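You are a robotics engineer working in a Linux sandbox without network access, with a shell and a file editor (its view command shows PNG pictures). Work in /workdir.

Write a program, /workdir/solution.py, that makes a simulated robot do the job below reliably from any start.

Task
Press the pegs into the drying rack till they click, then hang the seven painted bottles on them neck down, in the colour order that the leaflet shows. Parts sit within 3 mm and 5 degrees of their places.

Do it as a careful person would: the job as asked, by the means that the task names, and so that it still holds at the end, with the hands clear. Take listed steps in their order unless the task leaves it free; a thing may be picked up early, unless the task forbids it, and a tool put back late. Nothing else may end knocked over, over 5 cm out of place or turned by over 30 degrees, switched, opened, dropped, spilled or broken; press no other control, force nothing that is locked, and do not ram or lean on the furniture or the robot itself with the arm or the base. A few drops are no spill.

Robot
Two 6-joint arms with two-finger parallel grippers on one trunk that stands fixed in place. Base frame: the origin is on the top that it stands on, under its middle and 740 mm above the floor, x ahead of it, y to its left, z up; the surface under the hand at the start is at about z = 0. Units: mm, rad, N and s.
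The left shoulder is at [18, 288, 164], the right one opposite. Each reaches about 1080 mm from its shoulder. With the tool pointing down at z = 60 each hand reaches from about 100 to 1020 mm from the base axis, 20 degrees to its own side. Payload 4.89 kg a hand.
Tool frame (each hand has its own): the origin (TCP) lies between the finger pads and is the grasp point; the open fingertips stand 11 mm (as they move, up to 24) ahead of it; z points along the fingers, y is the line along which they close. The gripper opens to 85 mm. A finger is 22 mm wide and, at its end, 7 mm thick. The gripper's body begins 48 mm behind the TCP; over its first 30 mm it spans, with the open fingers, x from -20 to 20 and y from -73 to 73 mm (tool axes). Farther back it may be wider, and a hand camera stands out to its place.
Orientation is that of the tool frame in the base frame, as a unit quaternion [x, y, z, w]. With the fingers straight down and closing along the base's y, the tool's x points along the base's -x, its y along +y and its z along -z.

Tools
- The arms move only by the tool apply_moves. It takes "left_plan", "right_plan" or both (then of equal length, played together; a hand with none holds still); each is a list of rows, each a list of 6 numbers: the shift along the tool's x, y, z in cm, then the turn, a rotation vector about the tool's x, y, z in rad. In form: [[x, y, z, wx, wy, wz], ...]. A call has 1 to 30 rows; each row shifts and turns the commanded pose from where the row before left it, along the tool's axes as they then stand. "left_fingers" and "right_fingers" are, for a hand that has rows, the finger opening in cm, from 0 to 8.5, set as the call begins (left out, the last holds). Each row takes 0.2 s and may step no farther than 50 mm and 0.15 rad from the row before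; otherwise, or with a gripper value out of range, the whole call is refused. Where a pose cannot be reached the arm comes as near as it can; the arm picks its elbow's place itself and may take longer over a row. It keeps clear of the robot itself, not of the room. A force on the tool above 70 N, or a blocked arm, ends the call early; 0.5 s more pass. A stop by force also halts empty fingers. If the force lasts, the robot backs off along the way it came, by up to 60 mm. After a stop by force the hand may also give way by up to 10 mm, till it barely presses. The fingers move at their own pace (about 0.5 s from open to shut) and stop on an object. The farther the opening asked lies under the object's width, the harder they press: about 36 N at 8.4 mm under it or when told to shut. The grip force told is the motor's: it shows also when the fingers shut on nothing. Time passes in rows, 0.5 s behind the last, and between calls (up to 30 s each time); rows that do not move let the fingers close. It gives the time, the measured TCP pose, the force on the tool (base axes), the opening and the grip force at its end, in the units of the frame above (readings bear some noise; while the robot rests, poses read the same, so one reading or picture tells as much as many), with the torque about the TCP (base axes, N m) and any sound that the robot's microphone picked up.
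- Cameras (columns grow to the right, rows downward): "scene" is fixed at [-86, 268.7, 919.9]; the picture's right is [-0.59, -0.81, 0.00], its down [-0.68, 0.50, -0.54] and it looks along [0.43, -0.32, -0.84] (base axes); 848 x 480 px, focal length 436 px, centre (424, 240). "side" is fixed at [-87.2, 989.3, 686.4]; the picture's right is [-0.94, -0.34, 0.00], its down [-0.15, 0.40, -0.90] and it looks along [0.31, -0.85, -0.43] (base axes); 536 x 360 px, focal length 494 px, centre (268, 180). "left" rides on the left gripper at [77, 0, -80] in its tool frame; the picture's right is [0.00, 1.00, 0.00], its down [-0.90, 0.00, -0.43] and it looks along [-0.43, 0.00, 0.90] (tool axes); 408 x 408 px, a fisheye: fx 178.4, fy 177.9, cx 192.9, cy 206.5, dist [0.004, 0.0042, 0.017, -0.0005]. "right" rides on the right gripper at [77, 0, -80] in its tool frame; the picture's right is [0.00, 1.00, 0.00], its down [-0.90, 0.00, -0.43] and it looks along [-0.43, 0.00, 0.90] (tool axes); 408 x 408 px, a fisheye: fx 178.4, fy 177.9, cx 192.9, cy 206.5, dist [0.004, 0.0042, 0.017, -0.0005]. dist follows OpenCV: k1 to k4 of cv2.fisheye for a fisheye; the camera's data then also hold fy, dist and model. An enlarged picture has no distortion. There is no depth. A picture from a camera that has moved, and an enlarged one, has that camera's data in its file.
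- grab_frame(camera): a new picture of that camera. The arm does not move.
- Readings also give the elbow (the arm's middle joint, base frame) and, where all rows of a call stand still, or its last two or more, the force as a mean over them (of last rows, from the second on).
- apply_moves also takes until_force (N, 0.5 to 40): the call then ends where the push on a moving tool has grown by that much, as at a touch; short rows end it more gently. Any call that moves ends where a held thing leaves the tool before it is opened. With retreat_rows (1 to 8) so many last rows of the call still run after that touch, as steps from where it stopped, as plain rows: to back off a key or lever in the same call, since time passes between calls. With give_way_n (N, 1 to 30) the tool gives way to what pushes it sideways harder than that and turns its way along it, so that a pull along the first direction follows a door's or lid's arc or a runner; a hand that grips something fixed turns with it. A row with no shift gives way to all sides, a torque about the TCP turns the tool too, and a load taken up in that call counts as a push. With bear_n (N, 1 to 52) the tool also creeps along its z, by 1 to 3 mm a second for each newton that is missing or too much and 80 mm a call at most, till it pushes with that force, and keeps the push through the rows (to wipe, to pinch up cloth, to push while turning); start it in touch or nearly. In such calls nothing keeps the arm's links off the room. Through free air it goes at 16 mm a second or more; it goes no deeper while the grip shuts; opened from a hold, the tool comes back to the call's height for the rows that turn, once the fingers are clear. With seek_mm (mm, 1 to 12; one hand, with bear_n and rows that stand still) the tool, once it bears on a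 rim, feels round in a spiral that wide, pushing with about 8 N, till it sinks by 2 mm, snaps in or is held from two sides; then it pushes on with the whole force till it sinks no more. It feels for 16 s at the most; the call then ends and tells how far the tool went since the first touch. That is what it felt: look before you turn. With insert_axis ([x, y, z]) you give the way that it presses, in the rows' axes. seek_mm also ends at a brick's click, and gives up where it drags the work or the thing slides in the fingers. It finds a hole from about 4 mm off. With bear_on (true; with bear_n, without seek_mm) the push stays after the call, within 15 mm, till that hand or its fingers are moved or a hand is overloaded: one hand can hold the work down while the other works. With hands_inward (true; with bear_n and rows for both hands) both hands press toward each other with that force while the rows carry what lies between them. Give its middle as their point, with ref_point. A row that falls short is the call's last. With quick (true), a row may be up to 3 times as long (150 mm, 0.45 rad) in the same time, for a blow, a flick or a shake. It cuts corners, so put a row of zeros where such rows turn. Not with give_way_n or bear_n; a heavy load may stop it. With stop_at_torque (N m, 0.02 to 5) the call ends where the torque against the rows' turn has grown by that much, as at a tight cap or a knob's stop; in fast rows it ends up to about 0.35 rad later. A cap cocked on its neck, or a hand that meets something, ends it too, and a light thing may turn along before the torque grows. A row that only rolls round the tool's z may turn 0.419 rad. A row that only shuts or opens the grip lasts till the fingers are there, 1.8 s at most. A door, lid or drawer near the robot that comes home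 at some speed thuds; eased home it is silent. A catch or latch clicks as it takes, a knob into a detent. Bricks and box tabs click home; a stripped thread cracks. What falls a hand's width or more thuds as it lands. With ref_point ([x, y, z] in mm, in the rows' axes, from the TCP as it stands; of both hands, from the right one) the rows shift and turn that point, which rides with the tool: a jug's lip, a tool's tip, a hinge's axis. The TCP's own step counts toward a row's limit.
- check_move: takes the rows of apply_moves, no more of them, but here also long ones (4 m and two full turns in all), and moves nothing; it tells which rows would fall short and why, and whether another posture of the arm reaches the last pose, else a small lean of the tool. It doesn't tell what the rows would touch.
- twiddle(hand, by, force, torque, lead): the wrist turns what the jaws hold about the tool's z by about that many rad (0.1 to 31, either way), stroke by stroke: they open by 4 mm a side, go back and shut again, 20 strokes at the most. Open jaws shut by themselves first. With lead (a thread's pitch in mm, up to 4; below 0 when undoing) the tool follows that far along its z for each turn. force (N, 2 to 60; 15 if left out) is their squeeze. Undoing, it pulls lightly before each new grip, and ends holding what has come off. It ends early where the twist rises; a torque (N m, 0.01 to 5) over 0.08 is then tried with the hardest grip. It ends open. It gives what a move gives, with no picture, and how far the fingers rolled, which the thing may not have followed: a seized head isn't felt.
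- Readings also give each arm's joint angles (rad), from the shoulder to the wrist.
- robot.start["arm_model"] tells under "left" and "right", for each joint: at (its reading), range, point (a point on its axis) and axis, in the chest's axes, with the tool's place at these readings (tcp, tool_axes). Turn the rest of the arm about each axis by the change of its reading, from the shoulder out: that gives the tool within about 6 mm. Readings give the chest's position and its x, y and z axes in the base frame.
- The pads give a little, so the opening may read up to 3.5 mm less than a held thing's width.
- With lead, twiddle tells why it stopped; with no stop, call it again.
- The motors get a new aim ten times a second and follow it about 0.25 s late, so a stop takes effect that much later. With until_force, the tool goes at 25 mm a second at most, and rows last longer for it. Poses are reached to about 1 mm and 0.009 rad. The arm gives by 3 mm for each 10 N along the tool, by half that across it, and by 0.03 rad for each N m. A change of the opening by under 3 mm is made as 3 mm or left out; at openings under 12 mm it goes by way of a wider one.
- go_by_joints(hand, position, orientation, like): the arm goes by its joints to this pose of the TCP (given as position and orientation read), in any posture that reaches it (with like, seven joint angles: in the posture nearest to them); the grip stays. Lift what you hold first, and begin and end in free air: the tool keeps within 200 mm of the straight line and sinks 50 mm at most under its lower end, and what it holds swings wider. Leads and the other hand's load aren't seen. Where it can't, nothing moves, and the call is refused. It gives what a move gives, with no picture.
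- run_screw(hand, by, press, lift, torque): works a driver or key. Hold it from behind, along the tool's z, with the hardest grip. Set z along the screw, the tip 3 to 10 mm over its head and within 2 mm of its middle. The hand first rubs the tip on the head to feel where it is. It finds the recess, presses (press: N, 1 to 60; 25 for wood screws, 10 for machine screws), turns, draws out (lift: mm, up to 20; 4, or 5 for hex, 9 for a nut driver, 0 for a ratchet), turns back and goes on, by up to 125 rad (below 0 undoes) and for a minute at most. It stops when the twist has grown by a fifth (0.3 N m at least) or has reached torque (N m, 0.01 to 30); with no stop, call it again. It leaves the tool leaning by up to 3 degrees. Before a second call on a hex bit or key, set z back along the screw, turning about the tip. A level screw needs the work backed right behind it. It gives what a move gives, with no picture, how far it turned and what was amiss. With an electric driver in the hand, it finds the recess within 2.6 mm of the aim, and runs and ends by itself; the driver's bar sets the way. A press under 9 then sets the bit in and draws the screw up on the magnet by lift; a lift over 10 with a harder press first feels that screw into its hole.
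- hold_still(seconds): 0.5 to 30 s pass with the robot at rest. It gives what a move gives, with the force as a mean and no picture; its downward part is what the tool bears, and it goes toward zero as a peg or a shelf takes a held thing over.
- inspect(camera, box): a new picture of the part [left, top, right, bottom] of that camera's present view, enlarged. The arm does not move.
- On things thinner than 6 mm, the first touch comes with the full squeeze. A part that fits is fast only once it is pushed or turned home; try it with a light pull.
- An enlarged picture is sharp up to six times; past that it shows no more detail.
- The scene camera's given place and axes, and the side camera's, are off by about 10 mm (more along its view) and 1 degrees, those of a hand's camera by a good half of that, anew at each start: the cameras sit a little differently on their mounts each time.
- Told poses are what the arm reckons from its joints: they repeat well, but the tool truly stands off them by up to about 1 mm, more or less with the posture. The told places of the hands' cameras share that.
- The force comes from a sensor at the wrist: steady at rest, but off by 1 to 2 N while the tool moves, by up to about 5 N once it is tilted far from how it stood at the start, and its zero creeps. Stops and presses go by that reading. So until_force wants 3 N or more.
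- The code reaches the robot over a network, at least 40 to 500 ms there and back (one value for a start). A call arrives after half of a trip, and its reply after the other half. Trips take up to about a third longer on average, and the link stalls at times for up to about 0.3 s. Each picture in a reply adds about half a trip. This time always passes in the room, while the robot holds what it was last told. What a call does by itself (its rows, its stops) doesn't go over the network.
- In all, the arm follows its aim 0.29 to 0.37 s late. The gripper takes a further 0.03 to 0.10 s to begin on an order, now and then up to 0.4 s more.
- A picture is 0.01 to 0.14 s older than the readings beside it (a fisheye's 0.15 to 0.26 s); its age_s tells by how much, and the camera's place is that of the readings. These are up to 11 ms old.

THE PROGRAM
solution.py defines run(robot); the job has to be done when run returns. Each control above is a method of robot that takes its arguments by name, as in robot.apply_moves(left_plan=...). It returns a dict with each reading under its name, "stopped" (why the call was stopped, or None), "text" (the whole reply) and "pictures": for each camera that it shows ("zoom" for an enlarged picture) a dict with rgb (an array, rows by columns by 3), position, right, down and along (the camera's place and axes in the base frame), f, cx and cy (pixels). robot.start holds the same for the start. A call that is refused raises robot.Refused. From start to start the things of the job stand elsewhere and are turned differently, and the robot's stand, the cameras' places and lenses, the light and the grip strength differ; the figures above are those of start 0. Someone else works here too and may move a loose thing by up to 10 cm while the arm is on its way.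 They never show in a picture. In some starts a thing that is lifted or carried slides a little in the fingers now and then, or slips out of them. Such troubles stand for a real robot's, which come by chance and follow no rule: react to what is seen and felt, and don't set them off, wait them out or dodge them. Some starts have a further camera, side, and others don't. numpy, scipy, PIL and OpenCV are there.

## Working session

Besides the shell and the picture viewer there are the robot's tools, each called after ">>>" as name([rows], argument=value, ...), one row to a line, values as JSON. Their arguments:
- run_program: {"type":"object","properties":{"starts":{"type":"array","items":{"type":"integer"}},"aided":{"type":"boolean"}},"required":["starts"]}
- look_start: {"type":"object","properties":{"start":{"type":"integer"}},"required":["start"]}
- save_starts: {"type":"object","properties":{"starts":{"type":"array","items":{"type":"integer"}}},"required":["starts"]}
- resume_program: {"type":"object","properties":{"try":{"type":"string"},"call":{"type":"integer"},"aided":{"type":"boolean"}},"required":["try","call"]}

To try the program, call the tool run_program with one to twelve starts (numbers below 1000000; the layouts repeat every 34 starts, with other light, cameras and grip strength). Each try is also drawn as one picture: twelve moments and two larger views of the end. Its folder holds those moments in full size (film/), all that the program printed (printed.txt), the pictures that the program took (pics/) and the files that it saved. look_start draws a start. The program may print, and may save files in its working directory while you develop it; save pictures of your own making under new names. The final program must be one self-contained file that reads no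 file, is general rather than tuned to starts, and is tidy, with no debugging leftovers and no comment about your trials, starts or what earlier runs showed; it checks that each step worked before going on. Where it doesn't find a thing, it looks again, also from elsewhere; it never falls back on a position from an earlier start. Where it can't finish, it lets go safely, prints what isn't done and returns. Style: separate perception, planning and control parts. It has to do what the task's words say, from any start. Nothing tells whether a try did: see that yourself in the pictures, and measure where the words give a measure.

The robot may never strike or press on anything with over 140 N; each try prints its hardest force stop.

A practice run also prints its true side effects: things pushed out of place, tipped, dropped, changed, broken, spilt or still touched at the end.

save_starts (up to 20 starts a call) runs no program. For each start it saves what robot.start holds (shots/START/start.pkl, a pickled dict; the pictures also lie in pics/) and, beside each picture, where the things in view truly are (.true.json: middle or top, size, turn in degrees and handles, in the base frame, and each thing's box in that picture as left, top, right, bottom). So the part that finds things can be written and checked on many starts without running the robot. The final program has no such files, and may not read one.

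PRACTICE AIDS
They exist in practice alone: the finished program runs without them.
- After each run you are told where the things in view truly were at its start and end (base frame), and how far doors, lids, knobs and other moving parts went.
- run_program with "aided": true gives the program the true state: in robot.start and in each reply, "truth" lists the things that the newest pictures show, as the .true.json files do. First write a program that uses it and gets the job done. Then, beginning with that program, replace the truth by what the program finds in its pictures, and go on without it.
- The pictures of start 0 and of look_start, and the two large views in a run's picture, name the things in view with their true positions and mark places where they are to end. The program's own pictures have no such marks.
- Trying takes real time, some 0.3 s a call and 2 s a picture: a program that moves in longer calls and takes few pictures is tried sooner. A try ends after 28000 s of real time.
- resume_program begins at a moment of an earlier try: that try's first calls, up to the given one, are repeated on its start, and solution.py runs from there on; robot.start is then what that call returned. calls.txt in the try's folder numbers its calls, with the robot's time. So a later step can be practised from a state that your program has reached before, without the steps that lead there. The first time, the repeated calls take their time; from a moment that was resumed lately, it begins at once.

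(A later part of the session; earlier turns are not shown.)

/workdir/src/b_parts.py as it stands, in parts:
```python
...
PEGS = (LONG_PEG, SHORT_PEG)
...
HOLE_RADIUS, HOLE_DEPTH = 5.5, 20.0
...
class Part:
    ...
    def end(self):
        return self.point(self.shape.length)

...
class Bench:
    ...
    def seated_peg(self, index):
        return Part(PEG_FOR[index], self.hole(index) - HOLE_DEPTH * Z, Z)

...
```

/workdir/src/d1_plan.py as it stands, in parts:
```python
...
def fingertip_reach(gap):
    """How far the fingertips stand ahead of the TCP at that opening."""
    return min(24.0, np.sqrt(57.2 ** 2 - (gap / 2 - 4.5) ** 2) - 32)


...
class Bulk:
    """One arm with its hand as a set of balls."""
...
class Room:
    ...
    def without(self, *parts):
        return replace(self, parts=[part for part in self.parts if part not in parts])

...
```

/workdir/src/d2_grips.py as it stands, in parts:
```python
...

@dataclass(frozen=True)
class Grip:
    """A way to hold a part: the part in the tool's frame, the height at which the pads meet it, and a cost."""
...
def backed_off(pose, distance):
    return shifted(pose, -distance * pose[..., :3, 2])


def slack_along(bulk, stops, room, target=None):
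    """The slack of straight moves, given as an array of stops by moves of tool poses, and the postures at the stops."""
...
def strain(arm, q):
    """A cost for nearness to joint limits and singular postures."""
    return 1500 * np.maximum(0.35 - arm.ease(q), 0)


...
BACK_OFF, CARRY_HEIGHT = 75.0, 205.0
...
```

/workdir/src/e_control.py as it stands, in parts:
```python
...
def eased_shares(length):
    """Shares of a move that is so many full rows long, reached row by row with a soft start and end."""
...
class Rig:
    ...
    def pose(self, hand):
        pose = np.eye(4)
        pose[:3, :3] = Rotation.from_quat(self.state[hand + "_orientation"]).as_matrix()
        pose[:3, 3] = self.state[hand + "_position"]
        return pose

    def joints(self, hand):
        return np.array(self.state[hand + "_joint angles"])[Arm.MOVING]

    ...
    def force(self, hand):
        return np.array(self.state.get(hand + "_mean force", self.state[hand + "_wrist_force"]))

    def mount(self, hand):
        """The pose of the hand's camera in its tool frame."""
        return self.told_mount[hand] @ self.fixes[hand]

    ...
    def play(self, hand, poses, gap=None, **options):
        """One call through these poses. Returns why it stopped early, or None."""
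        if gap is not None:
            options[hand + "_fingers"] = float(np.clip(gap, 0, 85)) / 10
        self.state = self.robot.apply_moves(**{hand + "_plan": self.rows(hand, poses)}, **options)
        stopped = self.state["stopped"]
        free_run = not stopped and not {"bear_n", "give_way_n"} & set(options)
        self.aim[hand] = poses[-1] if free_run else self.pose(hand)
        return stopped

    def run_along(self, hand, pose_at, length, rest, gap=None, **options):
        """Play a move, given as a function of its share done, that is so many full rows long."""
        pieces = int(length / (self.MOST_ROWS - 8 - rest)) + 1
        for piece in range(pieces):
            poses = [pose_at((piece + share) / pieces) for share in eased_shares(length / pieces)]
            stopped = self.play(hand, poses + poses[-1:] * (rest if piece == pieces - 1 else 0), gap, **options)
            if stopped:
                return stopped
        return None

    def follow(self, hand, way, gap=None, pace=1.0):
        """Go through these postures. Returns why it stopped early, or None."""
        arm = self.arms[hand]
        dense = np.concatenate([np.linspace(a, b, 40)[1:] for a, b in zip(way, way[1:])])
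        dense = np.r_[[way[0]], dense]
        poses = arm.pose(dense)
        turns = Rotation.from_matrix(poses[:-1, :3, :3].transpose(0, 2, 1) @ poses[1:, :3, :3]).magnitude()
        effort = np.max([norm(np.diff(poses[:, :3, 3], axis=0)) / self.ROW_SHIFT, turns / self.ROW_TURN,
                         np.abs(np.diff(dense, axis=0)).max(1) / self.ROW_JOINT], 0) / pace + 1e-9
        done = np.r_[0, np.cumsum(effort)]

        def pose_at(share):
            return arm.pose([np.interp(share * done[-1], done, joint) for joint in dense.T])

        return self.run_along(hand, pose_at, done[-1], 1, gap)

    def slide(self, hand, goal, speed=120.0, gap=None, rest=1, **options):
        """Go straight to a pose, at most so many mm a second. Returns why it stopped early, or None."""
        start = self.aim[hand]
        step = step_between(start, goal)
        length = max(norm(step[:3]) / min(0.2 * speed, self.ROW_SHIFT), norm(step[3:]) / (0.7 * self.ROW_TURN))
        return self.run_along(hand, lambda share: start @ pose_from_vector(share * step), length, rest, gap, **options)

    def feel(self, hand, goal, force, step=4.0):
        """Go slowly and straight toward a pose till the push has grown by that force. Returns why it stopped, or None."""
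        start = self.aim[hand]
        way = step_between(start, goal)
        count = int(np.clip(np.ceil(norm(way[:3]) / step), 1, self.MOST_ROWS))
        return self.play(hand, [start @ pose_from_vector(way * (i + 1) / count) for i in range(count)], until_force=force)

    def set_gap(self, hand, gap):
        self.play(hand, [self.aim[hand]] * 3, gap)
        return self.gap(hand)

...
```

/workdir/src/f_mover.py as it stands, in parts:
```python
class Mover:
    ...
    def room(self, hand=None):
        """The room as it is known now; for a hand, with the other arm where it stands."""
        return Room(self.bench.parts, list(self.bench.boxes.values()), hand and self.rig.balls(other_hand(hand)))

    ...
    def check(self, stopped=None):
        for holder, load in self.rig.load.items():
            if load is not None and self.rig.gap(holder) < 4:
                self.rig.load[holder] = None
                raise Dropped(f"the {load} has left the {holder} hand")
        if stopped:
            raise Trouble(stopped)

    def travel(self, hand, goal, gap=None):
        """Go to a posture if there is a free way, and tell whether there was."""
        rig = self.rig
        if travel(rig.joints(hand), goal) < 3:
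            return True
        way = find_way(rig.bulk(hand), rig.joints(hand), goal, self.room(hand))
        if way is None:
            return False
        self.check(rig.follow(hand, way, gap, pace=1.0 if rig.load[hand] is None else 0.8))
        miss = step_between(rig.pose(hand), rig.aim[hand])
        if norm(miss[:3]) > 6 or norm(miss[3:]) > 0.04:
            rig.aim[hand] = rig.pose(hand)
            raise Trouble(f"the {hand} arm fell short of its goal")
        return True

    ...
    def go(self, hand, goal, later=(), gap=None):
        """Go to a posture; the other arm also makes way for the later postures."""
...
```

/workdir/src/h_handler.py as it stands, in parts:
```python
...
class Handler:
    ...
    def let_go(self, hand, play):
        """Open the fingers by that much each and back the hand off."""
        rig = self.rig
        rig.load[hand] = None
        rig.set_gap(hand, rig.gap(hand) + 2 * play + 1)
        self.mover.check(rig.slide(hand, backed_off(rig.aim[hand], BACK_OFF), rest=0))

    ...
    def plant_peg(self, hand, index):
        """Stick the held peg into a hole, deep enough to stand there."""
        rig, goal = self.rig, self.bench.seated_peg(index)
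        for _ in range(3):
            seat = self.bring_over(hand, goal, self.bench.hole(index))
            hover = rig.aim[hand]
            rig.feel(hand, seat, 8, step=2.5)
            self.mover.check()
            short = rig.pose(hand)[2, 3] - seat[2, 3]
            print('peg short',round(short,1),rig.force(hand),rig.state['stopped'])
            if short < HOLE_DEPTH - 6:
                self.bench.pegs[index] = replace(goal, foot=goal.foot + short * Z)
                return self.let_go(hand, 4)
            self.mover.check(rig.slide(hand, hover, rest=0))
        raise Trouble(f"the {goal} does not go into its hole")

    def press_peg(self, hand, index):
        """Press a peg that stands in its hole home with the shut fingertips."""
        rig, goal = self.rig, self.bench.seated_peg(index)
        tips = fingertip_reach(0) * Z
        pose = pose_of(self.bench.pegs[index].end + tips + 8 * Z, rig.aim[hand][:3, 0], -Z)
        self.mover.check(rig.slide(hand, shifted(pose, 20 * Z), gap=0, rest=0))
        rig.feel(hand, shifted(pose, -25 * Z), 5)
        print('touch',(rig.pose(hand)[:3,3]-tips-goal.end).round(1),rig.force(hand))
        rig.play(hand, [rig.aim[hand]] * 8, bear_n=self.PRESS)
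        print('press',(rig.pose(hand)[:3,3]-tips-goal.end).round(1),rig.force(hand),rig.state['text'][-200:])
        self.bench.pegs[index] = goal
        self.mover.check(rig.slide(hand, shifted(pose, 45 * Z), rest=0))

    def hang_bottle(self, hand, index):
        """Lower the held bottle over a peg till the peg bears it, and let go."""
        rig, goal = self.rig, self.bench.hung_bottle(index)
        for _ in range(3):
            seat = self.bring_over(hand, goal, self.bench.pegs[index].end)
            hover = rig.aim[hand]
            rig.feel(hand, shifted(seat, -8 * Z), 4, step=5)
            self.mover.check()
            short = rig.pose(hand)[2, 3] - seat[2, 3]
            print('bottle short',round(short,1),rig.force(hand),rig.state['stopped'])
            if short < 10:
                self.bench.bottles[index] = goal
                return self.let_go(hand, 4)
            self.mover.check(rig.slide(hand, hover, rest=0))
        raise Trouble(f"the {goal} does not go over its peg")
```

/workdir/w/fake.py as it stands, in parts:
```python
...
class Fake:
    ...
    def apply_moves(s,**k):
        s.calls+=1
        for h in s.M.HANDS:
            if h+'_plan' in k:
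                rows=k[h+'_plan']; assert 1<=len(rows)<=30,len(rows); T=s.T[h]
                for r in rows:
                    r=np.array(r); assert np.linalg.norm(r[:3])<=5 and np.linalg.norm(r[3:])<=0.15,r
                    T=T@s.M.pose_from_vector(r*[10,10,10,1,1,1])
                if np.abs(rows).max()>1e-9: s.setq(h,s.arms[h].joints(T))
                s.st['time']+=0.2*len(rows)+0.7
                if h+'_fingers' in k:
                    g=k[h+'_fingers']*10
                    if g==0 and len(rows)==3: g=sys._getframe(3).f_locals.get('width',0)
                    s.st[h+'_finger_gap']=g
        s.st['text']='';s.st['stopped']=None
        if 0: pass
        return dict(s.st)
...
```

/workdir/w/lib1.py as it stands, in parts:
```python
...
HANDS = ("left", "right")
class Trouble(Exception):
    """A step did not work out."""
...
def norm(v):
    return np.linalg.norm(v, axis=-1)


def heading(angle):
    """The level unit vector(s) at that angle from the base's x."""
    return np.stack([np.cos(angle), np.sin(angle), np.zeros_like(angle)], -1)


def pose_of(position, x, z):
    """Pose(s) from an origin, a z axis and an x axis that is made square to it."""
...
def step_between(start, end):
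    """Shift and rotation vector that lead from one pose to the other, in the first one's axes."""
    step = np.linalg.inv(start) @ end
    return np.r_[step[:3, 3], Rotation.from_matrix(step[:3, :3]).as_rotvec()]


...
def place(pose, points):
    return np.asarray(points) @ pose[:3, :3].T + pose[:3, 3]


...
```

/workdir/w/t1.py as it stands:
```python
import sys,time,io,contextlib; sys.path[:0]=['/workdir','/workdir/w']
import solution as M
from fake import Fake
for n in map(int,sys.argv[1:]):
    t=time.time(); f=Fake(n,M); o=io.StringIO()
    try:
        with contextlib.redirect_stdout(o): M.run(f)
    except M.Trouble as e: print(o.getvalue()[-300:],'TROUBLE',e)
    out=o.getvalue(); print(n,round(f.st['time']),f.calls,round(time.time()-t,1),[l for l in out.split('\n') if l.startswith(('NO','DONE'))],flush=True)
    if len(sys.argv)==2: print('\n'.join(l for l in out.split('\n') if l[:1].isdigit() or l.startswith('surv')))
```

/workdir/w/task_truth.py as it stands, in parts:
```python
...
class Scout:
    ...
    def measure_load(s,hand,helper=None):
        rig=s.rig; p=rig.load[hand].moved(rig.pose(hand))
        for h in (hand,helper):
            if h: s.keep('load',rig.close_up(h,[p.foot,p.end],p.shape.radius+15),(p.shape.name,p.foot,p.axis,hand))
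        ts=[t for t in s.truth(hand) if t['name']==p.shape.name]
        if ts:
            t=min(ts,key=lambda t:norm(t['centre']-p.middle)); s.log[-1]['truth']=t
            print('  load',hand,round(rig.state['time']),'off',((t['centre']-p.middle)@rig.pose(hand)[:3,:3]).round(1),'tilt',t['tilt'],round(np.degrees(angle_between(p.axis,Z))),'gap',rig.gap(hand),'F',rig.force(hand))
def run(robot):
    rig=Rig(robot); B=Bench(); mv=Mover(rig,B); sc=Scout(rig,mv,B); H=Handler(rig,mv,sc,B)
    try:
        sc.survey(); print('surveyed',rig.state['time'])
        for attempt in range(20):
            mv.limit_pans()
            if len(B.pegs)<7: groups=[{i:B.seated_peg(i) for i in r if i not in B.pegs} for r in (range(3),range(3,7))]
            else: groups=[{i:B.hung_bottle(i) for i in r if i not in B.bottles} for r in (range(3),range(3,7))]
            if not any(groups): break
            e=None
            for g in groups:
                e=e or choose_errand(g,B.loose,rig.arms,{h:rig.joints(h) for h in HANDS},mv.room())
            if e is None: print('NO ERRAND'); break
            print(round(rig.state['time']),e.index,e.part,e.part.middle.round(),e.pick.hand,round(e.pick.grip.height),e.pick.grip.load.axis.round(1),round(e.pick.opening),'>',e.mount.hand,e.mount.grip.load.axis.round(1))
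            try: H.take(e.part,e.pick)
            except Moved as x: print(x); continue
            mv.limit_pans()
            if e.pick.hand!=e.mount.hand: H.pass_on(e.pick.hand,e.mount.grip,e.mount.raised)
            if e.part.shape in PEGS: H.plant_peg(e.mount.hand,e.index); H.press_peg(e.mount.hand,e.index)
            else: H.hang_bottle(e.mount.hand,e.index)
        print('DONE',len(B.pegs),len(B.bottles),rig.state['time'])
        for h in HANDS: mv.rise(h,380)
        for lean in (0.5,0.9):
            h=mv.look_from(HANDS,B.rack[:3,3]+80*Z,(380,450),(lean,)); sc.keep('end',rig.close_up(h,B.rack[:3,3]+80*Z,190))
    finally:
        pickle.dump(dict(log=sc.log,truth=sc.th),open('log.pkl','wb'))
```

>>> run_program(starts=[12,8,6,0,14,22], aided=true)

```text
start 12: the program crashed; ended at 98 s after 71 calls; force stops 0; side effects: none; picture: runs/008_start12/film.png
truly, at the start (base frame, mm): mini bottle middle [240.0, -93.0, 59.0], turned 88.0 degrees; mini bottle middle [221.0, -182.0, 59.0], turned 38.0 degrees; mini bottle middle [219.0, 88.0, 59.0], turned 22.0 degrees; mini bottle middle [236.0, -8.0, 59.0], turned -176.0 degrees; cordial bottle middle [339.0, -163.0, 74.0], turned 92.0 degrees; cordial bottle middle [386.0, 105.0, 74.0], turned -14.0 degrees; cordial bottle middle [451.0, -288.0, 24.0], turned 175.0 degrees; short peg middle [460.0, 101.0, 80.0], turned -90.0 degrees; short peg middle [460.0, 17.0, 80.0], turned -90.0 degrees; short peg middle [460.0, -25.0, 80.0], turned -90.0 degrees; short peg middle [460.0, -151.0, 80.0], turned -90.0 degrees; long peg middle [460.0, 59.0, 95.0], turned -90.0 degrees; long peg middle [460.0, -67.0, 95.0], turned -90.0 degrees; long peg middle [460.0, -109.0, 95.0],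 turned -90.0 degrees; drying rack leaflet middle [626.0, 260.0, 133.0], turned -90.0 degrees; bottle board middle [350.0, -25.0, 22.0], turned -90.0 degrees
truly, at the end (base frame, mm): mini bottle middle [240.0, -93.0, 59.0], turned 88.0 degrees; mini bottle middle [221.0, -182.0, 59.0], turned 38.0 degrees; mini bottle middle [219.0, 88.0, 59.0], turned 22.0 degrees; mini bottle middle [236.0, -8.0, 59.0], turned -176.0 degrees; cordial bottle middle [339.0, -163.0, 74.0], turned 92.0 degrees; cordial bottle middle [386.0, 105.0, 74.0], turned -14.0 degrees; cordial bottle middle [451.0, -288.0, 24.0], turned 175.0 degrees; short peg middle [460.0, 101.0, 80.0], turned -90.0 degrees; short peg middle [460.0, 17.0, 80.0], turned -90.0 degrees; short peg middle [460.0, -25.0, 80.0], turned -90.0 degrees; short peg middle [460.0, -151.0, 80.0], turned -90.0 degrees; long peg middle [316.0, 385.0, 90.0], turned -45.0 degrees; long peg middle [460.0, -67.0, 95.0], turned -90.0 degrees; long peg middle [460.0, -109.0, 95.0], turned -90.0 degrees; bottle board middle [350.0, -25.0, 22.0], turned -90.0 degrees; drying rack leaflet middle [626.0, 260.0, 133.0], turned -90.0 degrees
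surveyed 52.1
52 0 long peg [460.  59.  95.] left 143 [ 0.  0. -1.] 28 > left [ 0.  0. -1.]
  load left 70 off [ 0.5 -0.1  0.3] tilt 0 0 gap 10.0 F [ 0.  -0.1 -0.4]
  load left 74 off [0.1 0.1 0. ] tilt 0 0 gap 10.0 F [ 0.9 -0.3 -0.6]
  load left 77 off [ 0.4  0.4 -0. ] tilt 0 0 gap 10.0 F [ 0.1 -0.3 -0.2]
peg short 4.3 [ 0.4  0.2 -1.8] stopped in row 14 (left hand): the force on the tool changed by as much as was asked; the commanded pose now lies on the row's line, as far along as the tool got
touch [0.1 0.1 4.3] [0.  0.1 1.5]
press [ 3.   1.1 -0.9] [ 0.28  0.07 36.12] .8, 570.1]
left joints allow a turn about the tool's z of: [2.269, -3.665]
chest position: [-0.1, -0.2, 164.0]
chest axes: [[1.0, 0.0, 0.0005], [0.0, 1.0, 0.0006], [-0.0005, -0.0006, 1.0]]
heard: snap
93 1 long peg [460. -67.  95.] left 143 [ 0.  0. -1.] 28 > left [ 0.  0. -1.]
Traceback (most recent call last):
  File "solution.py", line 1306, in run
    try: H.take(e.part,e.pick)
         ~~~~~~^^^^^^^^^^^^^^^
  File "solution.py", line 1124, in take
    self.mover.go(hand, reach.clear, [reach.raised], reach.opening)
    ~~~~~~~~~~~~~^^^^^^^^^^^^^^^^^^^^^^^^^^^^^^^^^^^^^^^^^^^^^^^^^^
  File "solution.py", line 1034, in go
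    if self.travel(hand, goal, gap):
       ~~~~~~~~~~~^^^^^^^^^^^^^^^^^
  File "solution.py", line 1007, in travel
    raise Trouble(f"the {hand} arm fell short of its goal")
<run_path>.Trouble: the left arm fell short of its goal

start 8: the program crashed; ended at 108 s after 71 calls; force stops 0; side effects: none; picture: runs/008_start8/film.png
truly, at the start (base frame, mm): mini bottle middle [211.0, -281.0, 59.0], turned -172.0 degrees; mini bottle middle [300.0, -259.0, 59.0], turned -115.0 degrees; mini bottle middle [145.0, -17.0, 19.0], turned 88.0 degrees; mini bottle middle [136.0, -72.0, 20.0], turned -91.0 degrees; cordial bottle middle [381.0, -354.0, 65.0], turned -47.0 degrees; cordial bottle middle [327.0, -30.0, 74.0], turned 58.0 degrees; cordial bottle middle [406.0, -173.0, 74.0], turned 95.0 degrees; short peg middle [460.0, 1.0, 80.0], turned -90.0 degrees; short peg middle [460.0, -83.0, 80.0], turned -90.0 degrees; short peg middle [460.0, -125.0, 80.0], turned -90.0 degrees; short peg middle [460.0, -251.0, 80.0], turned -90.0 degrees; long peg middle [460.0, -41.0, 95.0], turned -90.0 degrees; long peg middle [460.0, -167.0, 95.0], turned -90.0 degrees; long peg middle [460.0, -209.0, 95.0], turned -90.0 degrees; drying rack leaflet middle [624.0, 128.0, 133.0], turned -93.0 degrees; bottle board middle [350.0, -125.0, 22.0], turned -90.0 degrees
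truly, at the end (base frame, mm): mini bottle middle [211.0, -281.0, 59.0], turned -172.0 degrees; mini bottle middle [300.0, -259.0, 59.0], turned -115.0 degrees; mini bottle middle [145.0, -17.0, 19.0], turned 88.0 degrees; mini bottle middle [136.0, -72.0, 20.0], turned -91.0 degrees; cordial bottle middle [381.0, -354.0, 65.0], turned -47.0 degrees; cordial bottle middle [327.0, -30.0, 74.0], turned 58.0 degrees; cordial bottle middle [406.0, -173.0, 74.0], turned 95.0 degrees; short peg middle [460.0, 1.0, 80.0], turned -90.0 degrees; short peg middle [460.0, -83.0, 80.0], turned -90.0 degrees; short peg middle [460.0, -125.0, 80.0], turned -90.0 degrees; short peg middle [460.0, -251.0, 80.0], turned -90.0 degrees; long peg middle [316.0, 285.0, 90.0], turned -61.0 degrees; long peg middle [460.0, -167.0, 95.0], turned -90.0 degrees; long peg middle [460.0, -209.0, 95.0], turned -90.0 degrees; bottle board middle [350.0, -125.0, 22.0], turned -90.0 degrees; drying rack leaflet middle [624.0, 128.0, 133.0], turned -93.0 degrees
surveyed 62.5
62 0 long peg [460. -41.  95.] right 143 [ 0.  0. -1.] 28 > right [ 0.  0. -1.]
  load right 78 off [ 0.2 -0.1  0. ] tilt 0 0 gap 9.9 F [-0.5 -0.6 -1.2]
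  load right 82 off [-0.2  0.1  0.2] tilt 0 0 gap 9.9 F [ 0.  -0.7  0.3]
  load right 86 off [ 0.5 -0.   0.3] tilt 0 0 gap 9.9 F [-0.2 -0.7  0.5]
peg short 5.8 [-0.7 -0.1  0.3] stopped in row 14 (right hand): the force on the tool changed by as much as was asked; the commanded pose now lies on the row's line, as far along as the tool got
touch [ 0.6 -0.1  5.3] [-0.4 -1.   0.5]
press [ 1.5  2.2 -0.8] [-0.89 -0.58 33.18] 0, 507.0]
right joints allow a turn about the tool's z of: [3.316, -2.793]
chest position: [-0.0, -0.1, 163.9]
chest axes: [[1.0, 0.0, 0.0005], [0.0, 1.0, 0.0005], [-0.0005, -0.0005, 1.0]]
heard: snap
103 1 long peg [ 460. -167.   95.] right 143 [ 0.  0. -1.] 28 > right [ 0.  0. -1.]
Traceback (most recent call last):
  File "solution.py", line 1306, in run
    try: H.take(e.part,e.pick)
         ~~~~~~^^^^^^^^^^^^^^^
  File "solution.py", line 1124, in take
    self.mover.go(hand, reach.clear, [reach.raised], reach.opening)
    ~~~~~~~~~~~~~^^^^^^^^^^^^^^^^^^^^^^^^^^^^^^^^^^^^^^^^^^^^^^^^^^
  File "solution.py", line 1034, in go
    if self.travel(hand, goal, gap):
       ~~~~~~~~~~~^^^^^^^^^^^^^^^^^
  File "solution.py", line 1007, in travel
    raise Trouble(f"the {hand} arm fell short of its goal")
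<run_path>.Trouble: the right arm fell short of its goal

start 6: the program crashed; ended at 121 s after 71 calls; force stops 0; side effects: none; picture: runs/008_start6/film.png
truly, at the start (base frame, mm): mini bottle middle [263.0, -178.0, 59.0], turned -95.0 degrees; mini bottle middle [136.0, -105.0, 20.0], turned 88.0 degrees; mini bottle middle [371.0, 110.0, 20.0], turned 180.0 degrees; mini bottle middle [283.0, -113.0, 59.0], turned -50.0 degrees; cordial bottle middle [388.0, -349.0, 65.0], turned -41.0 degrees; cordial bottle middle [383.0, 12.0, 74.0], turned 144.0 degrees; cordial bottle middle [382.0, -219.0, 74.0], turned 25.0 degrees; short peg middle [460.0, 1.0, 80.0], turned -90.0 degrees; short peg middle [460.0, -83.0, 80.0], turned -90.0 degrees; short peg middle [460.0, -125.0, 80.0], turned -90.0 degrees; short peg middle [460.0, -251.0, 80.0], turned -90.0 degrees; long peg middle [460.0, -41.0, 95.0], turned -90.0 degrees; long peg middle [460.0, -167.0, 95.0], turned -90.0 degrees; long peg middle [460.0, -209.0, 95.0], turned -90.0 degrees; drying rack leaflet middle [625.0, 51.0, 133.0], turned -92.0 degrees; bottle board middle [350.0, -125.0, 22.0], turned -90.0 degrees
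truly, at the end (base frame, mm): mini bottle middle [263.0, -178.0, 59.0], turned -95.0 degrees; mini bottle middle [136.0, -105.0, 20.0], turned 88.0 degrees; mini bottle middle [371.0, 110.0, 20.0], turned 180.0 degrees; mini bottle middle [283.0, -113.0, 59.0], turned -50.0 degrees; cordial bottle middle [388.0, -349.0, 65.0], turned -41.0 degrees; cordial bottle middle [383.0, 12.0, 74.0], turned 144.0 degrees; cordial bottle middle [382.0, -219.0, 74.0], turned 25.0 degrees; short peg middle [460.0, 1.0, 80.0], turned -90.0 degrees; short peg middle [460.0, -83.0, 80.0], turned -90.0 degrees; short peg middle [460.0, -125.0, 80.0], turned -90.0 degrees; short peg middle [460.0, -251.0, 80.0], turned -90.0 degrees; long peg middle [316.0, 285.0, 90.0], turned -61.0 degrees; long peg middle [460.0, -167.0, 95.0], turned -90.0 degrees; long peg middle [460.0, -209.0, 95.0], turned -90.0 degrees; bottle board middle [350.0, -125.0, 22.0], turned -90.0 degrees; drying rack leaflet middle [625.0, 51.0, 133.0], turned -92.0 degrees
surveyed 71.5
72 0 long peg [460. -41.  95.] right 143 [ 0.  0. -1.] 28 > right [ 0.  0. -1.]
  load right 88 off [ 0.9 -0.3  0.3] tilt 0 0 gap 10.0 F [ 0.3 -0.2 -0.1]
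  load right 93 off [ 0.2 -0.2  0.4] tilt 0 0 gap 10.0 F [ 0.3 -0.2 -0.3]
  load right 97 off [ 0.8 -0.  -0.1] tilt 0 0 gap 10.0 F [0.  0.1 0.4]
peg short 4.4 [0.  0.1 0.6] stopped in row 14 (right hand): the force on the tool changed by as much as was asked; the commanded pose now lies on the row's line, as far along as the tool got
touch [0.1 0.1 4. ] [ 0.2 -0.3  0.4]
press [ 1.2  2.  -0.8] [-0.07  0.05 33.62] 2, 508.9]
right joints allow a turn about the tool's z of: [5.411, -0.698]
chest position: [-0.2, -0.2, 164.0]
chest axes: [[1.0, 0.0, 0.0005], [0.0, 1.0, 0.0005], [-0.0005, -0.0005, 1.0]]
heard: snap
116 1 long peg [ 460. -167.   95.] right 143 [ 0.  0. -1.] 28 > right [ 0.  0. -1.]
Traceback (most recent call last):
  File "solution.py", line 1306, in run
    try: H.take(e.part,e.pick)
         ~~~~~~^^^^^^^^^^^^^^^
  File "solution.py", line 1124, in take
    self.mover.go(hand, reach.clear, [reach.raised], reach.opening)
    ~~~~~~~~~~~~~^^^^^^^^^^^^^^^^^^^^^^^^^^^^^^^^^^^^^^^^^^^^^^^^^^
  File "solution.py", line 1034, in go
    if self.travel(hand, goal, gap):
       ~~~~~~~~~~~^^^^^^^^^^^^^^^^^
  File "solution.py", line 1007, in travel
    raise Trouble(f"the {hand} arm fell short of its goal")
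<run_path>.Trouble: the right arm fell short of its goal

start 0: the program crashed; ended at 89 s after 69 calls; force stops 0; side effects: none; picture: runs/008_start0/film.png
truly, at the start (base frame, mm): mini bottle middle [267.0, -40.0, 59.0], turned 2.0 degrees; mini bottle middle [228.0, -249.0, 59.0], turned -19.0 degrees; mini bottle middle [179.0, 8.0, 59.0], turned -117.0 degrees; mini bottle middle [225.0, -116.0, 59.0], turned 178.0 degrees; cordial bottle middle [484.0, -380.0, 24.0], turned -180.0 degrees; cordial bottle middle [351.0, 5.0, 74.0], turned 22.0 degrees; cordial bottle middle [354.0, -167.0, 74.0], turned -78.0 degrees; short peg middle [410.0, 1.0, 80.0], turned -90.0 degrees; short peg middle [410.0, -83.0, 80.0], turned -90.0 degrees; short peg middle [410.0, -125.0, 80.0], turned -90.0 degrees; short peg middle [410.0, -251.0, 80.0], turned -90.0 degrees; long peg middle [410.0, -41.0, 95.0], turned -90.0 degrees; long peg middle [410.0, -167.0, 95.0], turned -90.0 degrees; long peg middle [410.0, -209.0, 95.0], turned -90.0 degrees; drying rack leaflet middle [568.0, 133.0, 133.0], turned -89.0 degrees; fingertip dauber middle [382.0, 375.0, 50.0], turned -90.0 degrees
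truly, at the end (base frame, mm): mini bottle middle [267.0, -40.0, 59.0], turned 2.0 degrees; mini bottle middle [228.0, -249.0, 59.0], turned -19.0 degrees; mini bottle middle [179.0, 8.0, 59.0], turned -117.0 degrees; mini bottle middle [225.0, -116.0, 59.0], turned 178.0 degrees; cordial bottle middle [484.0, -380.0, 24.0], turned -180.0 degrees; cordial bottle middle [351.0, 5.0, 74.0], turned 22.0 degrees; cordial bottle middle [354.0, -167.0, 74.0], turned -78.0 degrees; short peg middle [410.0, 1.0, 80.0], turned -90.0 degrees; short peg middle [410.0, -83.0, 80.0], turned -90.0 degrees; short peg middle [410.0, -125.0, 80.0], turned -90.0 degrees; short peg middle [410.0, -251.0, 80.0], turned -90.0 degrees; long peg middle [266.0, 285.0, 90.0], turned -60.0 degrees; long peg middle [410.0, -167.0, 95.0], turned -90.0 degrees; long peg middle [410.0, -209.0, 95.0], turned -90.0 degrees; bottle board middle [300.0, -125.0, 22.0], turned -90.0 degrees; drying rack leaflet middle [568.0, 133.0, 133.0], turned -89.0 degrees
surveyed 46.4
46 0 long peg [410. -41.  95.] right 143 [ 0.  0. -1.] 28 > right [ 0.  0. -1.]
  load right 61 off [-0.5  0.   0.9] tilt 0 0 gap 9.9 F [-0.2  0.  -0.9]
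  load right 65 off [-0.7  0.1  1.5] tilt 0 0 gap 9.9 F [ 0.1 -0.7 -0.2]
  load right 68 off [-0.7  0.4  1.1] tilt 0 0 gap 9.9 F [0.2 0.1 0.2]
peg short 6.5 [ 0.4 -0.1  0.4] stopped in row 14 (right hand): the force on the tool changed by as much as was asked; the commanded pose now lies on the row's line, as far along as the tool got
touch [-0.7 -0.4  5. ] [ 0.5 -0.2  1.2]
press [ 1.2  2.7 -1.3] [ 0.52  0.37 32.95] .0, 518.9]
right joints allow a turn about the tool's z of: [1.047, -4.887]
chest position: [0.0, -0.0, 164.2]
chest axes: [[1.0, 0.0, 0.0004], [0.0, 1.0, 0.0005], [-0.0004, -0.0005, 1.0]]
heard: snap
84 1 long peg [ 410. -167.   95.] right 143 [ 0.  0. -1.] 28 > right [ 0.  0. -1.]
Traceback (most recent call last):
  File "solution.py", line 1306, in run
    try: H.take(e.part,e.pick)
         ~~~~~~^^^^^^^^^^^^^^^
  File "solution.py", line 1124, in take
    self.mover.go(hand, reach.clear, [reach.raised], reach.opening)
    ~~~~~~~~~~~~~^^^^^^^^^^^^^^^^^^^^^^^^^^^^^^^^^^^^^^^^^^^^^^^^^^
  File "solution.py", line 1034, in go
    if self.travel(hand, goal, gap):
       ~~~~~~~~~~~^^^^^^^^^^^^^^^^^
  File "solution.py", line 1007, in travel
    raise Trouble(f"the {hand} arm fell short of its goal")
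<run_path>.Trouble: the right arm fell short of its goal

start 14: the program crashed; ended at 134 s after 78 calls; force stops 0; side effects: none; picture: runs/008_start14/film.png
truly, at the start (base frame, mm): mini bottle middle [316.0, -636.0, 59.0], turned 125.0 degrees; mini bottle middle [226.0, -628.0, 59.0], turned 2.0 degrees; mini bottle middle [239.0, -407.0, 59.0], turned -135.0 degrees; mini bottle middle [389.0, -453.0, 59.0], turned -102.0 degrees; cordial bottle middle [360.0, -750.0, 65.0], turned 149.0 degrees; cordial bottle middle [314.0, -397.0, 74.0], turned -90.0 degrees; cordial bottle middle [391.0, -638.0, 74.0], turned -74.0 degrees; short peg middle [460.0, -399.0, 80.0], turned -90.0 degrees; short peg middle [460.0, -483.0, 80.0], turned -90.0 degrees; short peg middle [460.0, -525.0, 80.0], turned -90.0 degrees; short peg middle [460.0, -651.0, 80.0], turned -90.0 degrees; long peg middle [460.0, -441.0, 95.0], turned -90.0 degrees; long peg middle [460.0, -567.0, 95.0], turned -90.0 degrees; long peg middle [460.0, -609.0, 95.0], turned -90.0 degrees; drying rack leaflet middle [615.0, -240.0, 133.0], turned -93.0 degrees; fingertip dauber middle [432.0, -25.0, 50.0], turned -90.0 degrees
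truly, at the end (base frame, mm): mini bottle middle [316.0, -636.0, 59.0], turned 125.0 degrees; mini bottle middle [226.0, -628.0, 59.0], turned 2.0 degrees; mini bottle middle [239.0, -407.0, 59.0], turned -135.0 degrees; mini bottle middle [389.0, -453.0, 59.0], turned -102.0 degrees; cordial bottle middle [360.0, -750.0, 65.0], turned 149.0 degrees; cordial bottle middle [314.0, -397.0, 74.0], turned -90.0 degrees; cordial bottle middle [391.0, -638.0, 74.0], turned -74.0 degrees; short peg middle [460.0, -399.0, 80.0], turned -90.0 degrees; short peg middle [460.0, -483.0, 80.0], turned -90.0 degrees; short peg middle [460.0, -525.0, 80.0], turned -90.0 degrees; short peg middle [460.0, -651.0, 80.0], turned -90.0 degrees; long peg middle [316.0, -115.0, 90.0], turned -30.0 degrees; long peg middle [460.0, -567.0, 95.0], turned -90.0 degrees; long peg middle [460.0, -609.0, 95.0], turned -90.0 degrees; bottle board middle [350.0, -525.0, 22.0], turned -90.0 degrees; drying rack leaflet middle [615.0, -240.0, 133.0], turned -93.0 degrees
surveyed 86.6
87 0 long peg [ 460. -441.   95.] right 143 [ 0.  0. -1.] 28 > right [ 0.  0. -1.]
  load right 102 off [-0.6 -0.   0.4] tilt 0 0 gap 9.9 F [-0.4 -0.3 -0.3]
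  load right 107 off [-0.7  0.2  0.6] tilt 0 0 gap 9.9 F [-1.  -1.2  0.2]
  load right 111 off [-0.8 -0.   0.9] tilt 0 0 gap 9.9 F [-0.5 -0.6  0.9]
peg short 3.7 [ 0.1 -0.2 -2. ] stopped in row 14 (right hand): the force on the tool changed by as much as was asked; the commanded pose now lies on the row's line, as far along as the tool got
touch [0.7 0.2 2.7] [-1.4 -0.8  0. ]
press [ 3.5  2.  -1.4] [-0.13 -0.3  36.18] .1, 579.0]
right joints allow a turn about the tool's z of: [0.873, -5.061]
chest position: [-0.2, 0.0, 164.0]
chest axes: [[1.0, 0.0, 0.0005], [0.0, 1.0, -0.0002], [-0.0005, 0.0002, 1.0]]
heard: snap
129 1 long peg [ 460. -567.   95.] right 143 [ 0.  0. -1.] 28 > right [ 0.  0. -1.]
Traceback (most recent call last):
  File "solution.py", line 1306, in run
    try: H.take(e.part,e.pick)
         ~~~~~~^^^^^^^^^^^^^^^
  File "solution.py", line 1124, in take
    self.mover.go(hand, reach.clear, [reach.raised], reach.opening)
    ~~~~~~~~~~~~~^^^^^^^^^^^^^^^^^^^^^^^^^^^^^^^^^^^^^^^^^^^^^^^^^^
  File "solution.py", line 1034, in go
    if self.travel(hand, goal, gap):
       ~~~~~~~~~~~^^^^^^^^^^^^^^^^^
  File "solution.py", line 1007, in travel
    raise Trouble(f"the {hand} arm fell short of its goal")
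<run_path>.Trouble: the right arm fell short of its goal

start 22: the program crashed; ended at 125 s after 71 calls; force stops 0; side effects: none; picture: runs/008_start22/film.png
truly, at the start (base frame, mm): mini bottle middle [426.0, 58.0, 20.0], turned -3.0 degrees; mini bottle middle [292.0, -400.0, 19.0], turned 0.0 degrees; mini bottle middle [217.0, -59.0, 59.0], turned -5.0 degrees; mini bottle middle [292.0, -193.0, 59.0], turned 27.0 degrees; cordial bottle middle [373.0, -287.0, 74.0], turned 89.0 degrees; cordial bottle middle [330.0, -103.0, 74.0], turned -2.0 degrees; cordial bottle middle [415.0, -391.0, 65.0], turned -140.0 degrees; short peg middle [460.0, -49.0, 80.0], turned -90.0 degrees; short peg middle [460.0, -133.0, 80.0], turned -90.0 degrees; short peg middle [460.0, -175.0, 80.0], turned -90.0 degrees; short peg middle [460.0, -301.0, 80.0], turned -90.0 degrees; long peg middle [460.0, -91.0, 95.0], turned -90.0 degrees; long peg middle [460.0, -217.0, 95.0], turned -90.0 degrees; long peg middle [460.0, -259.0, 95.0], turned -90.0 degrees; drying rack leaflet middle [608.0, 106.0, 133.0], turned -89.0 degrees; bottle board middle [350.0, -175.0, 22.0], turned -90.0 degrees
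truly, at the end (base frame, mm): mini bottle middle [426.0, 58.0, 20.0], turned -3.0 degrees; mini bottle middle [292.0, -400.0, 19.0], turned 0.0 degrees; mini bottle middle [217.0, -59.0, 59.0], turned -5.0 degrees; mini bottle middle [292.0, -193.0, 59.0], turned 27.0 degrees; cordial bottle middle [373.0, -287.0, 74.0], turned 89.0 degrees; cordial bottle middle [330.0, -103.0, 74.0], turned -2.0 degrees; cordial bottle middle [415.0, -391.0, 65.0], turned -140.0 degrees; short peg middle [460.0, -49.0, 80.0], turned -90.0 degrees; short peg middle [460.0, -133.0, 80.0], turned -90.0 degrees; short peg middle [460.0, -175.0, 80.0], turned -90.0 degrees; short peg middle [460.0, -301.0, 80.0], turned -90.0 degrees; long peg middle [316.0, 235.0, 90.0], turned -60.0 degrees; long peg middle [460.0, -217.0, 95.0], turned -90.0 degrees; long peg middle [460.0, -259.0, 95.0], turned -90.0 degrees; bottle board middle [350.0, -175.0, 22.0], turned -90.0 degrees; drying rack leaflet middle [608.0, 106.0, 133.0], turned -89.0 degrees
surveyed 72.3
72 0 long peg [460. -91.  95.] right 143 [ 0.  0. -1.] 28 > right [ 0.  0. -1.]
  load right 90 off [-0.2 -0.4  0.3] tilt 0 0 gap 10.0 F [-0.6  0.8 -0.2]
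  load right 96 off [-0.3  0.2  0. ] tilt 0 0 gap 10.0 F [0.  0.8 0.7]
  load right 100 off [-0.2  0.1 -0.2] tilt 0 0 gap 10.0 F [-0.7  0.2  0.6]
peg short 5.2 [-0.5  0.8  0.3] stopped in row 14 (right hand): the force on the tool changed by as much as was asked; the commanded pose now lies on the row's line, as far along as the tool got
touch [-1.  -0.3  4.8] [-0.8  1.   1.1]
press [ 0.8  2.1 -1.3] [-0.12  0.76 33.96] .0, 534.9]
right joints allow a turn about the tool's z of: [5.411, -0.524]
chest position: [-0.3, 0.0, 163.9]
chest axes: [[1.0, 0.0, 0.0005], [0.0, 1.0, 0.0004], [-0.0005, -0.0004, 1.0]]
heard: snap
120 1 long peg [ 460. -217.   95.] right 143 [ 0.  0. -1.] 28 > right [ 0.  0. -1.]
Traceback (most recent call last):
  File "solution.py", line 1306, in run
    try: H.take(e.part,e.pick)
         ~~~~~~^^^^^^^^^^^^^^^
  File "solution.py", line 1124, in take
    self.mover.go(hand, reach.clear, [reach.raised], reach.opening)
    ~~~~~~~~~~~~~^^^^^^^^^^^^^^^^^^^^^^^^^^^^^^^^^^^^^^^^^^^^^^^^^^
  File "solution.py", line 1034, in go
    if self.travel(hand, goal, gap):
       ~~~~~~~~~~~^^^^^^^^^^^^^^^^^
  File "solution.py", line 1007, in travel
    raise Trouble(f"the {hand} arm fell short of its goal")
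<run_path>.Trouble: the right arm fell short of its goal
```

```bash
cd /workdir; tail -12 runs/008_start12/calls.txt | cut -c1-260; python3 - <<'E'
p='src/e_control.py'; s=open(p).read()
old=s[s.index('    def run_along('):s.index('    def follow(')]
new='''    def run_along(self, hand, pose_at, length, rest, gap=None):
        """Play a move, given as a function of its share done, that is so many full rows long. After rows of rest the
        arm has settled, and its next move is reckoned from where it is measured to be."""
        pieces = int(length / (self.MOST_ROWS - 8 - rest)) + 1
        for piece in range(pieces):
            poses = [pose_at((piece + share) / pieces) for share in eased_shares(length / pieces)]
            stopped = self.play(hand, poses + poses[-1:] * (rest if piece == pieces - 1 else 0), gap)
            if stopped:
                return stopped
        if rest:
            self.aim[hand] = self.pose(hand)
        return None

'''
s=s.replace(old,new)
s=s.replace("gap=None, rest=1, **options):","gap=None, rest=1):").replace("length, rest, gap, **options)","length, rest, gap)")
s=s.replace('''        free_run = not stopped and not {"bear_n", "give_way_n"} & set(options)
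        self.aim[hand] = poses[-1] if free_run else self.pose(hand)
''','''        self.aim[hand] = self.pose(hand) if stopped else poses[-1]
''')
s=s.replace('''    def set_gap(self''','''    def press(self, hand, force, seconds):
        """Push along the fingers with that force. Tells whether something was heard to snap in."""
        self.play(hand, [self.aim[hand]] * round(seconds / 0.2), bear_n=force)
        self.aim[hand] = backed_off(self.pose(hand), -0.3 * norm(self.force(hand)))
        return any(sound in self.state["text"].partition("heard")[2] for sound in ("snap", "click"))

    def set_gap(self''')
open(p,'w').write(s)
p='src/f_mover.py'; s=open(p).read()
s=s.replace('''        miss = step_between(rig.pose(hand), rig.aim[hand])
        if norm(miss[:3]) > 6 or norm(miss[3:]) > 0.04:
            rig.aim[hand] = rig.pose(hand)
''','''        miss = step_between(rig.pose(hand), rig.arms[hand].pose(goal))
        if norm(miss[:3]) > 8 or norm(miss[3:]) > 0.04:
''')
open(p,'w').write(s)
p='src/h_handler.py'; s=open(p).read()
old=s[s.index('    def press_peg('):s.index('    def hang_bottle(')]
new='''    def press_peg(self, index):
        """Press a peg that stands in its hole home with the shut fingertips."""
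        rig, mover, peg, goal = self.rig, self.mover, self.bench.pegs[index], self.bench.seated_peg(index)
        options = [(cost + travel(rig.joints(hand), q), hand, q) for hand in HANDS
                   for cost, q in press_postures(rig.arms[hand], peg, rig.aim[hand][:3, 0], mover.room().without(peg))]
        if not options:
            raise Trouble(f"no hand has room to press the {peg}")
        _, hand, q = min(options, key=lambda option: option[0])
        mover.go(hand, q, gap=0)
        over, tips = rig.arms[hand].pose(q), fingertip_reach(0)
        for seconds in (1.6, 3.0):
            mover.check(rig.slide(hand, backed_off(over, 8 - PRESS_HOVER), gap=0, rest=0))
            rig.feel(hand, backed_off(over, -PRESS_HOVER - HOLE_DEPTH), 4)
            clicked = rig.press(hand, self.PRESS, seconds)
            proud = place(rig.pose(hand), tips * Z)[2] - goal.end[2]
            print('  press',clicked,round(proud,1),rig.force(hand))
            mover.check(rig.slide(hand, over))
            if proud < (2.0 if clicked else 0.0):
                self.bench.pegs[index] = goal
                return
        raise Trouble(f"the {peg} does not click home")

'''
s=s.replace(old,new).replace("            print('peg short',round(short,1),rig.force(hand),rig.state['stopped'])","            print('  peg short',round(short,1))").replace("print('bottle short',round(short,1),rig.force(hand),rig.state['stopped'])","print('  bottle short',round(short,1),bool(rig.state['stopped']))")
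s=s.replace("self.mover.check(rig.slide(hand, backed_off(rig.aim[hand], BACK_OFF), rest=0))","self.mover.check(rig.slide(hand, backed_off(rig.aim[hand], BACK_OFF), 160))")
open(p,'w').write(s)
p='src/d2_grips.py'; s=open(p).read()
s=s.replace('''@dataclass
class Meeting:''','''PRESS_HOVER = 30.0


def press_postures(arm, peg, roll, room):
    """Costs and postures from which the shut fingertips come straight down on a peg; roll is the tool's present x."""
    turns = np.arctan2(roll[1], roll[0]) + np.arange(12) * np.pi / 6
    for lean in (0.0, 0.15):
        downs = np.array([np.sin(lean) * heading(turn) - np.cos(lean) * Z for turn in turns[::2 if lean else 12]])
        poses = backed_off(pose_of(peg.end, heading(turns)[:, None], downs).reshape(-1, 4, 4), fingertip_reach(0))
        spare, q = slack_along(Bulk(arm, 0), [backed_off(poses, PRESS_HOVER), backed_off(poses, -15)], room)
        if (spare >= 0).any():
            return [(5000 * lean + strain(arm, q[0, i]), q[0, i]) for i in np.flatnonzero(spare >= 0)]
    return []


@dataclass
class Meeting:''')
open(p,'w').write(s)
p='w/task_truth.py'; s=open(p).read()
s=s.replace("H.press_peg(e.mount.hand,e.index)","H.press_peg(e.index)")
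s=s.replace("print('  load',hand,round(rig.state['time']),'off'","p.shape in PEGS and norm(t['centre']-p.middle)<1.6 or print('  load',hand,round(rig.state['time']),'off'")
s=s.replace("def run(robot):","def run(robot):\n    import contextlib,traceback\n    with open('out.txt','w',buffering=1) as f, contextlib.redirect_stdout(f):\n        try: run_(robot)\n        except Exception: traceback.print_exc(file=f)\n    print(open('out.txt').read()[-200:])\ndef run_(robot):")
open(p,'w').write(s)
p='w/fake.py'; s=open(p).read()
s=s.replace("        s.st['text']='';","        s.st['text']='heard: snap' if 'bear_n' in k else '';")
open(p,'w').write(s)
E
w/mk.sh w/task_truth.py; cd /tmp/x; python3 /workdir/w/t1.py 3 >/dev/null; tail -30 out.txt
```

```text
60 77.1 s apply_moves
61 77.1 s inspect
62 77.2 s grab_frame
63 78.1 s apply_moves
64 81.7 s apply_moves
65 83.2 s apply_moves
66 85.3 s apply_moves
67 86.4 s apply_moves
68 88.9 s apply_moves
69 91.2 s apply_moves
70 93.0 s apply_moves
71 98.2 s apply_moves
129 2 long peg [460.  -9.  95.] left 143 [ 0.  0. -1.] 28 > left [ 0.  0. -1.]
  peg short -0.0
  press True -20.0 [0. 0. 0.]
165 3 short peg [460. 201.  80.] left 113 [ 0.  0. -1.] 28 > left [ 0.  0. -1.]
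  peg short -0.0
  press True -20.0 [0. 0. 0.]
200 5 short peg [460. 117.  80.] left 113 [ 0.  0. -1.] 28 > left [ 0.  0. -1.]
  peg short 0.0
  press True -20.0 [0. 0. 0.]
237 6 short peg [460.  75.  80.] right 113 [ 0.  0. -1.] 28 > right [ 0.  0. -1.]
  peg short -0.0
  press True -20.0 [0. 0. 0.]
277 4 short peg [460. -51.  80.] left 113 [ 0.3  0.  -1. ] 28 > left [ 0.3  0.  -1. ]
  peg short 0.0
  press True -19.8 [0. 0. 0.]
327 0 cordial bottle [283. 189.  74.] right 121 [ 0.  0. -1.] 53 > left [-0.3  0.   1. ]
  bottle short -8.0 False
385 1 cordial bottle [328.  74.  74.] right 121 [ 0.  0. -1.] 53 > left [0. 0. 1.]
  bottle short -8.0 False
436 2 cordial bottle [ 350. -136.   65.] right 121 [ 0.  0. -1.] 53 > left [0. 0. 1.]
  bottle short -8.0 False
488 3 mini bottle [234. -75.  59.] right 91 [ 0.  0. -1.] 53 > left [0.5 0.  0.9]
  bottle short -8.0 False
541 4 mini bottle [214.  91.  59.] right 91 [ 0.  0. -1.] 53 > left [0.3 0.  1. ]
  bottle short -8.0 False
591 5 mini bottle [212. 156.  59.] right 91 [ 0.  0. -1.] 53 > left [0. 0. 1.]
  bottle short -8.0 False
647 6 mini bottle [382. 224.  59.] left 91 [ 0.  0. -1.] 53 > right [0. 0. 1.]
  bottle short -8.0 False
DONE 7 7 706.1999999999992
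```

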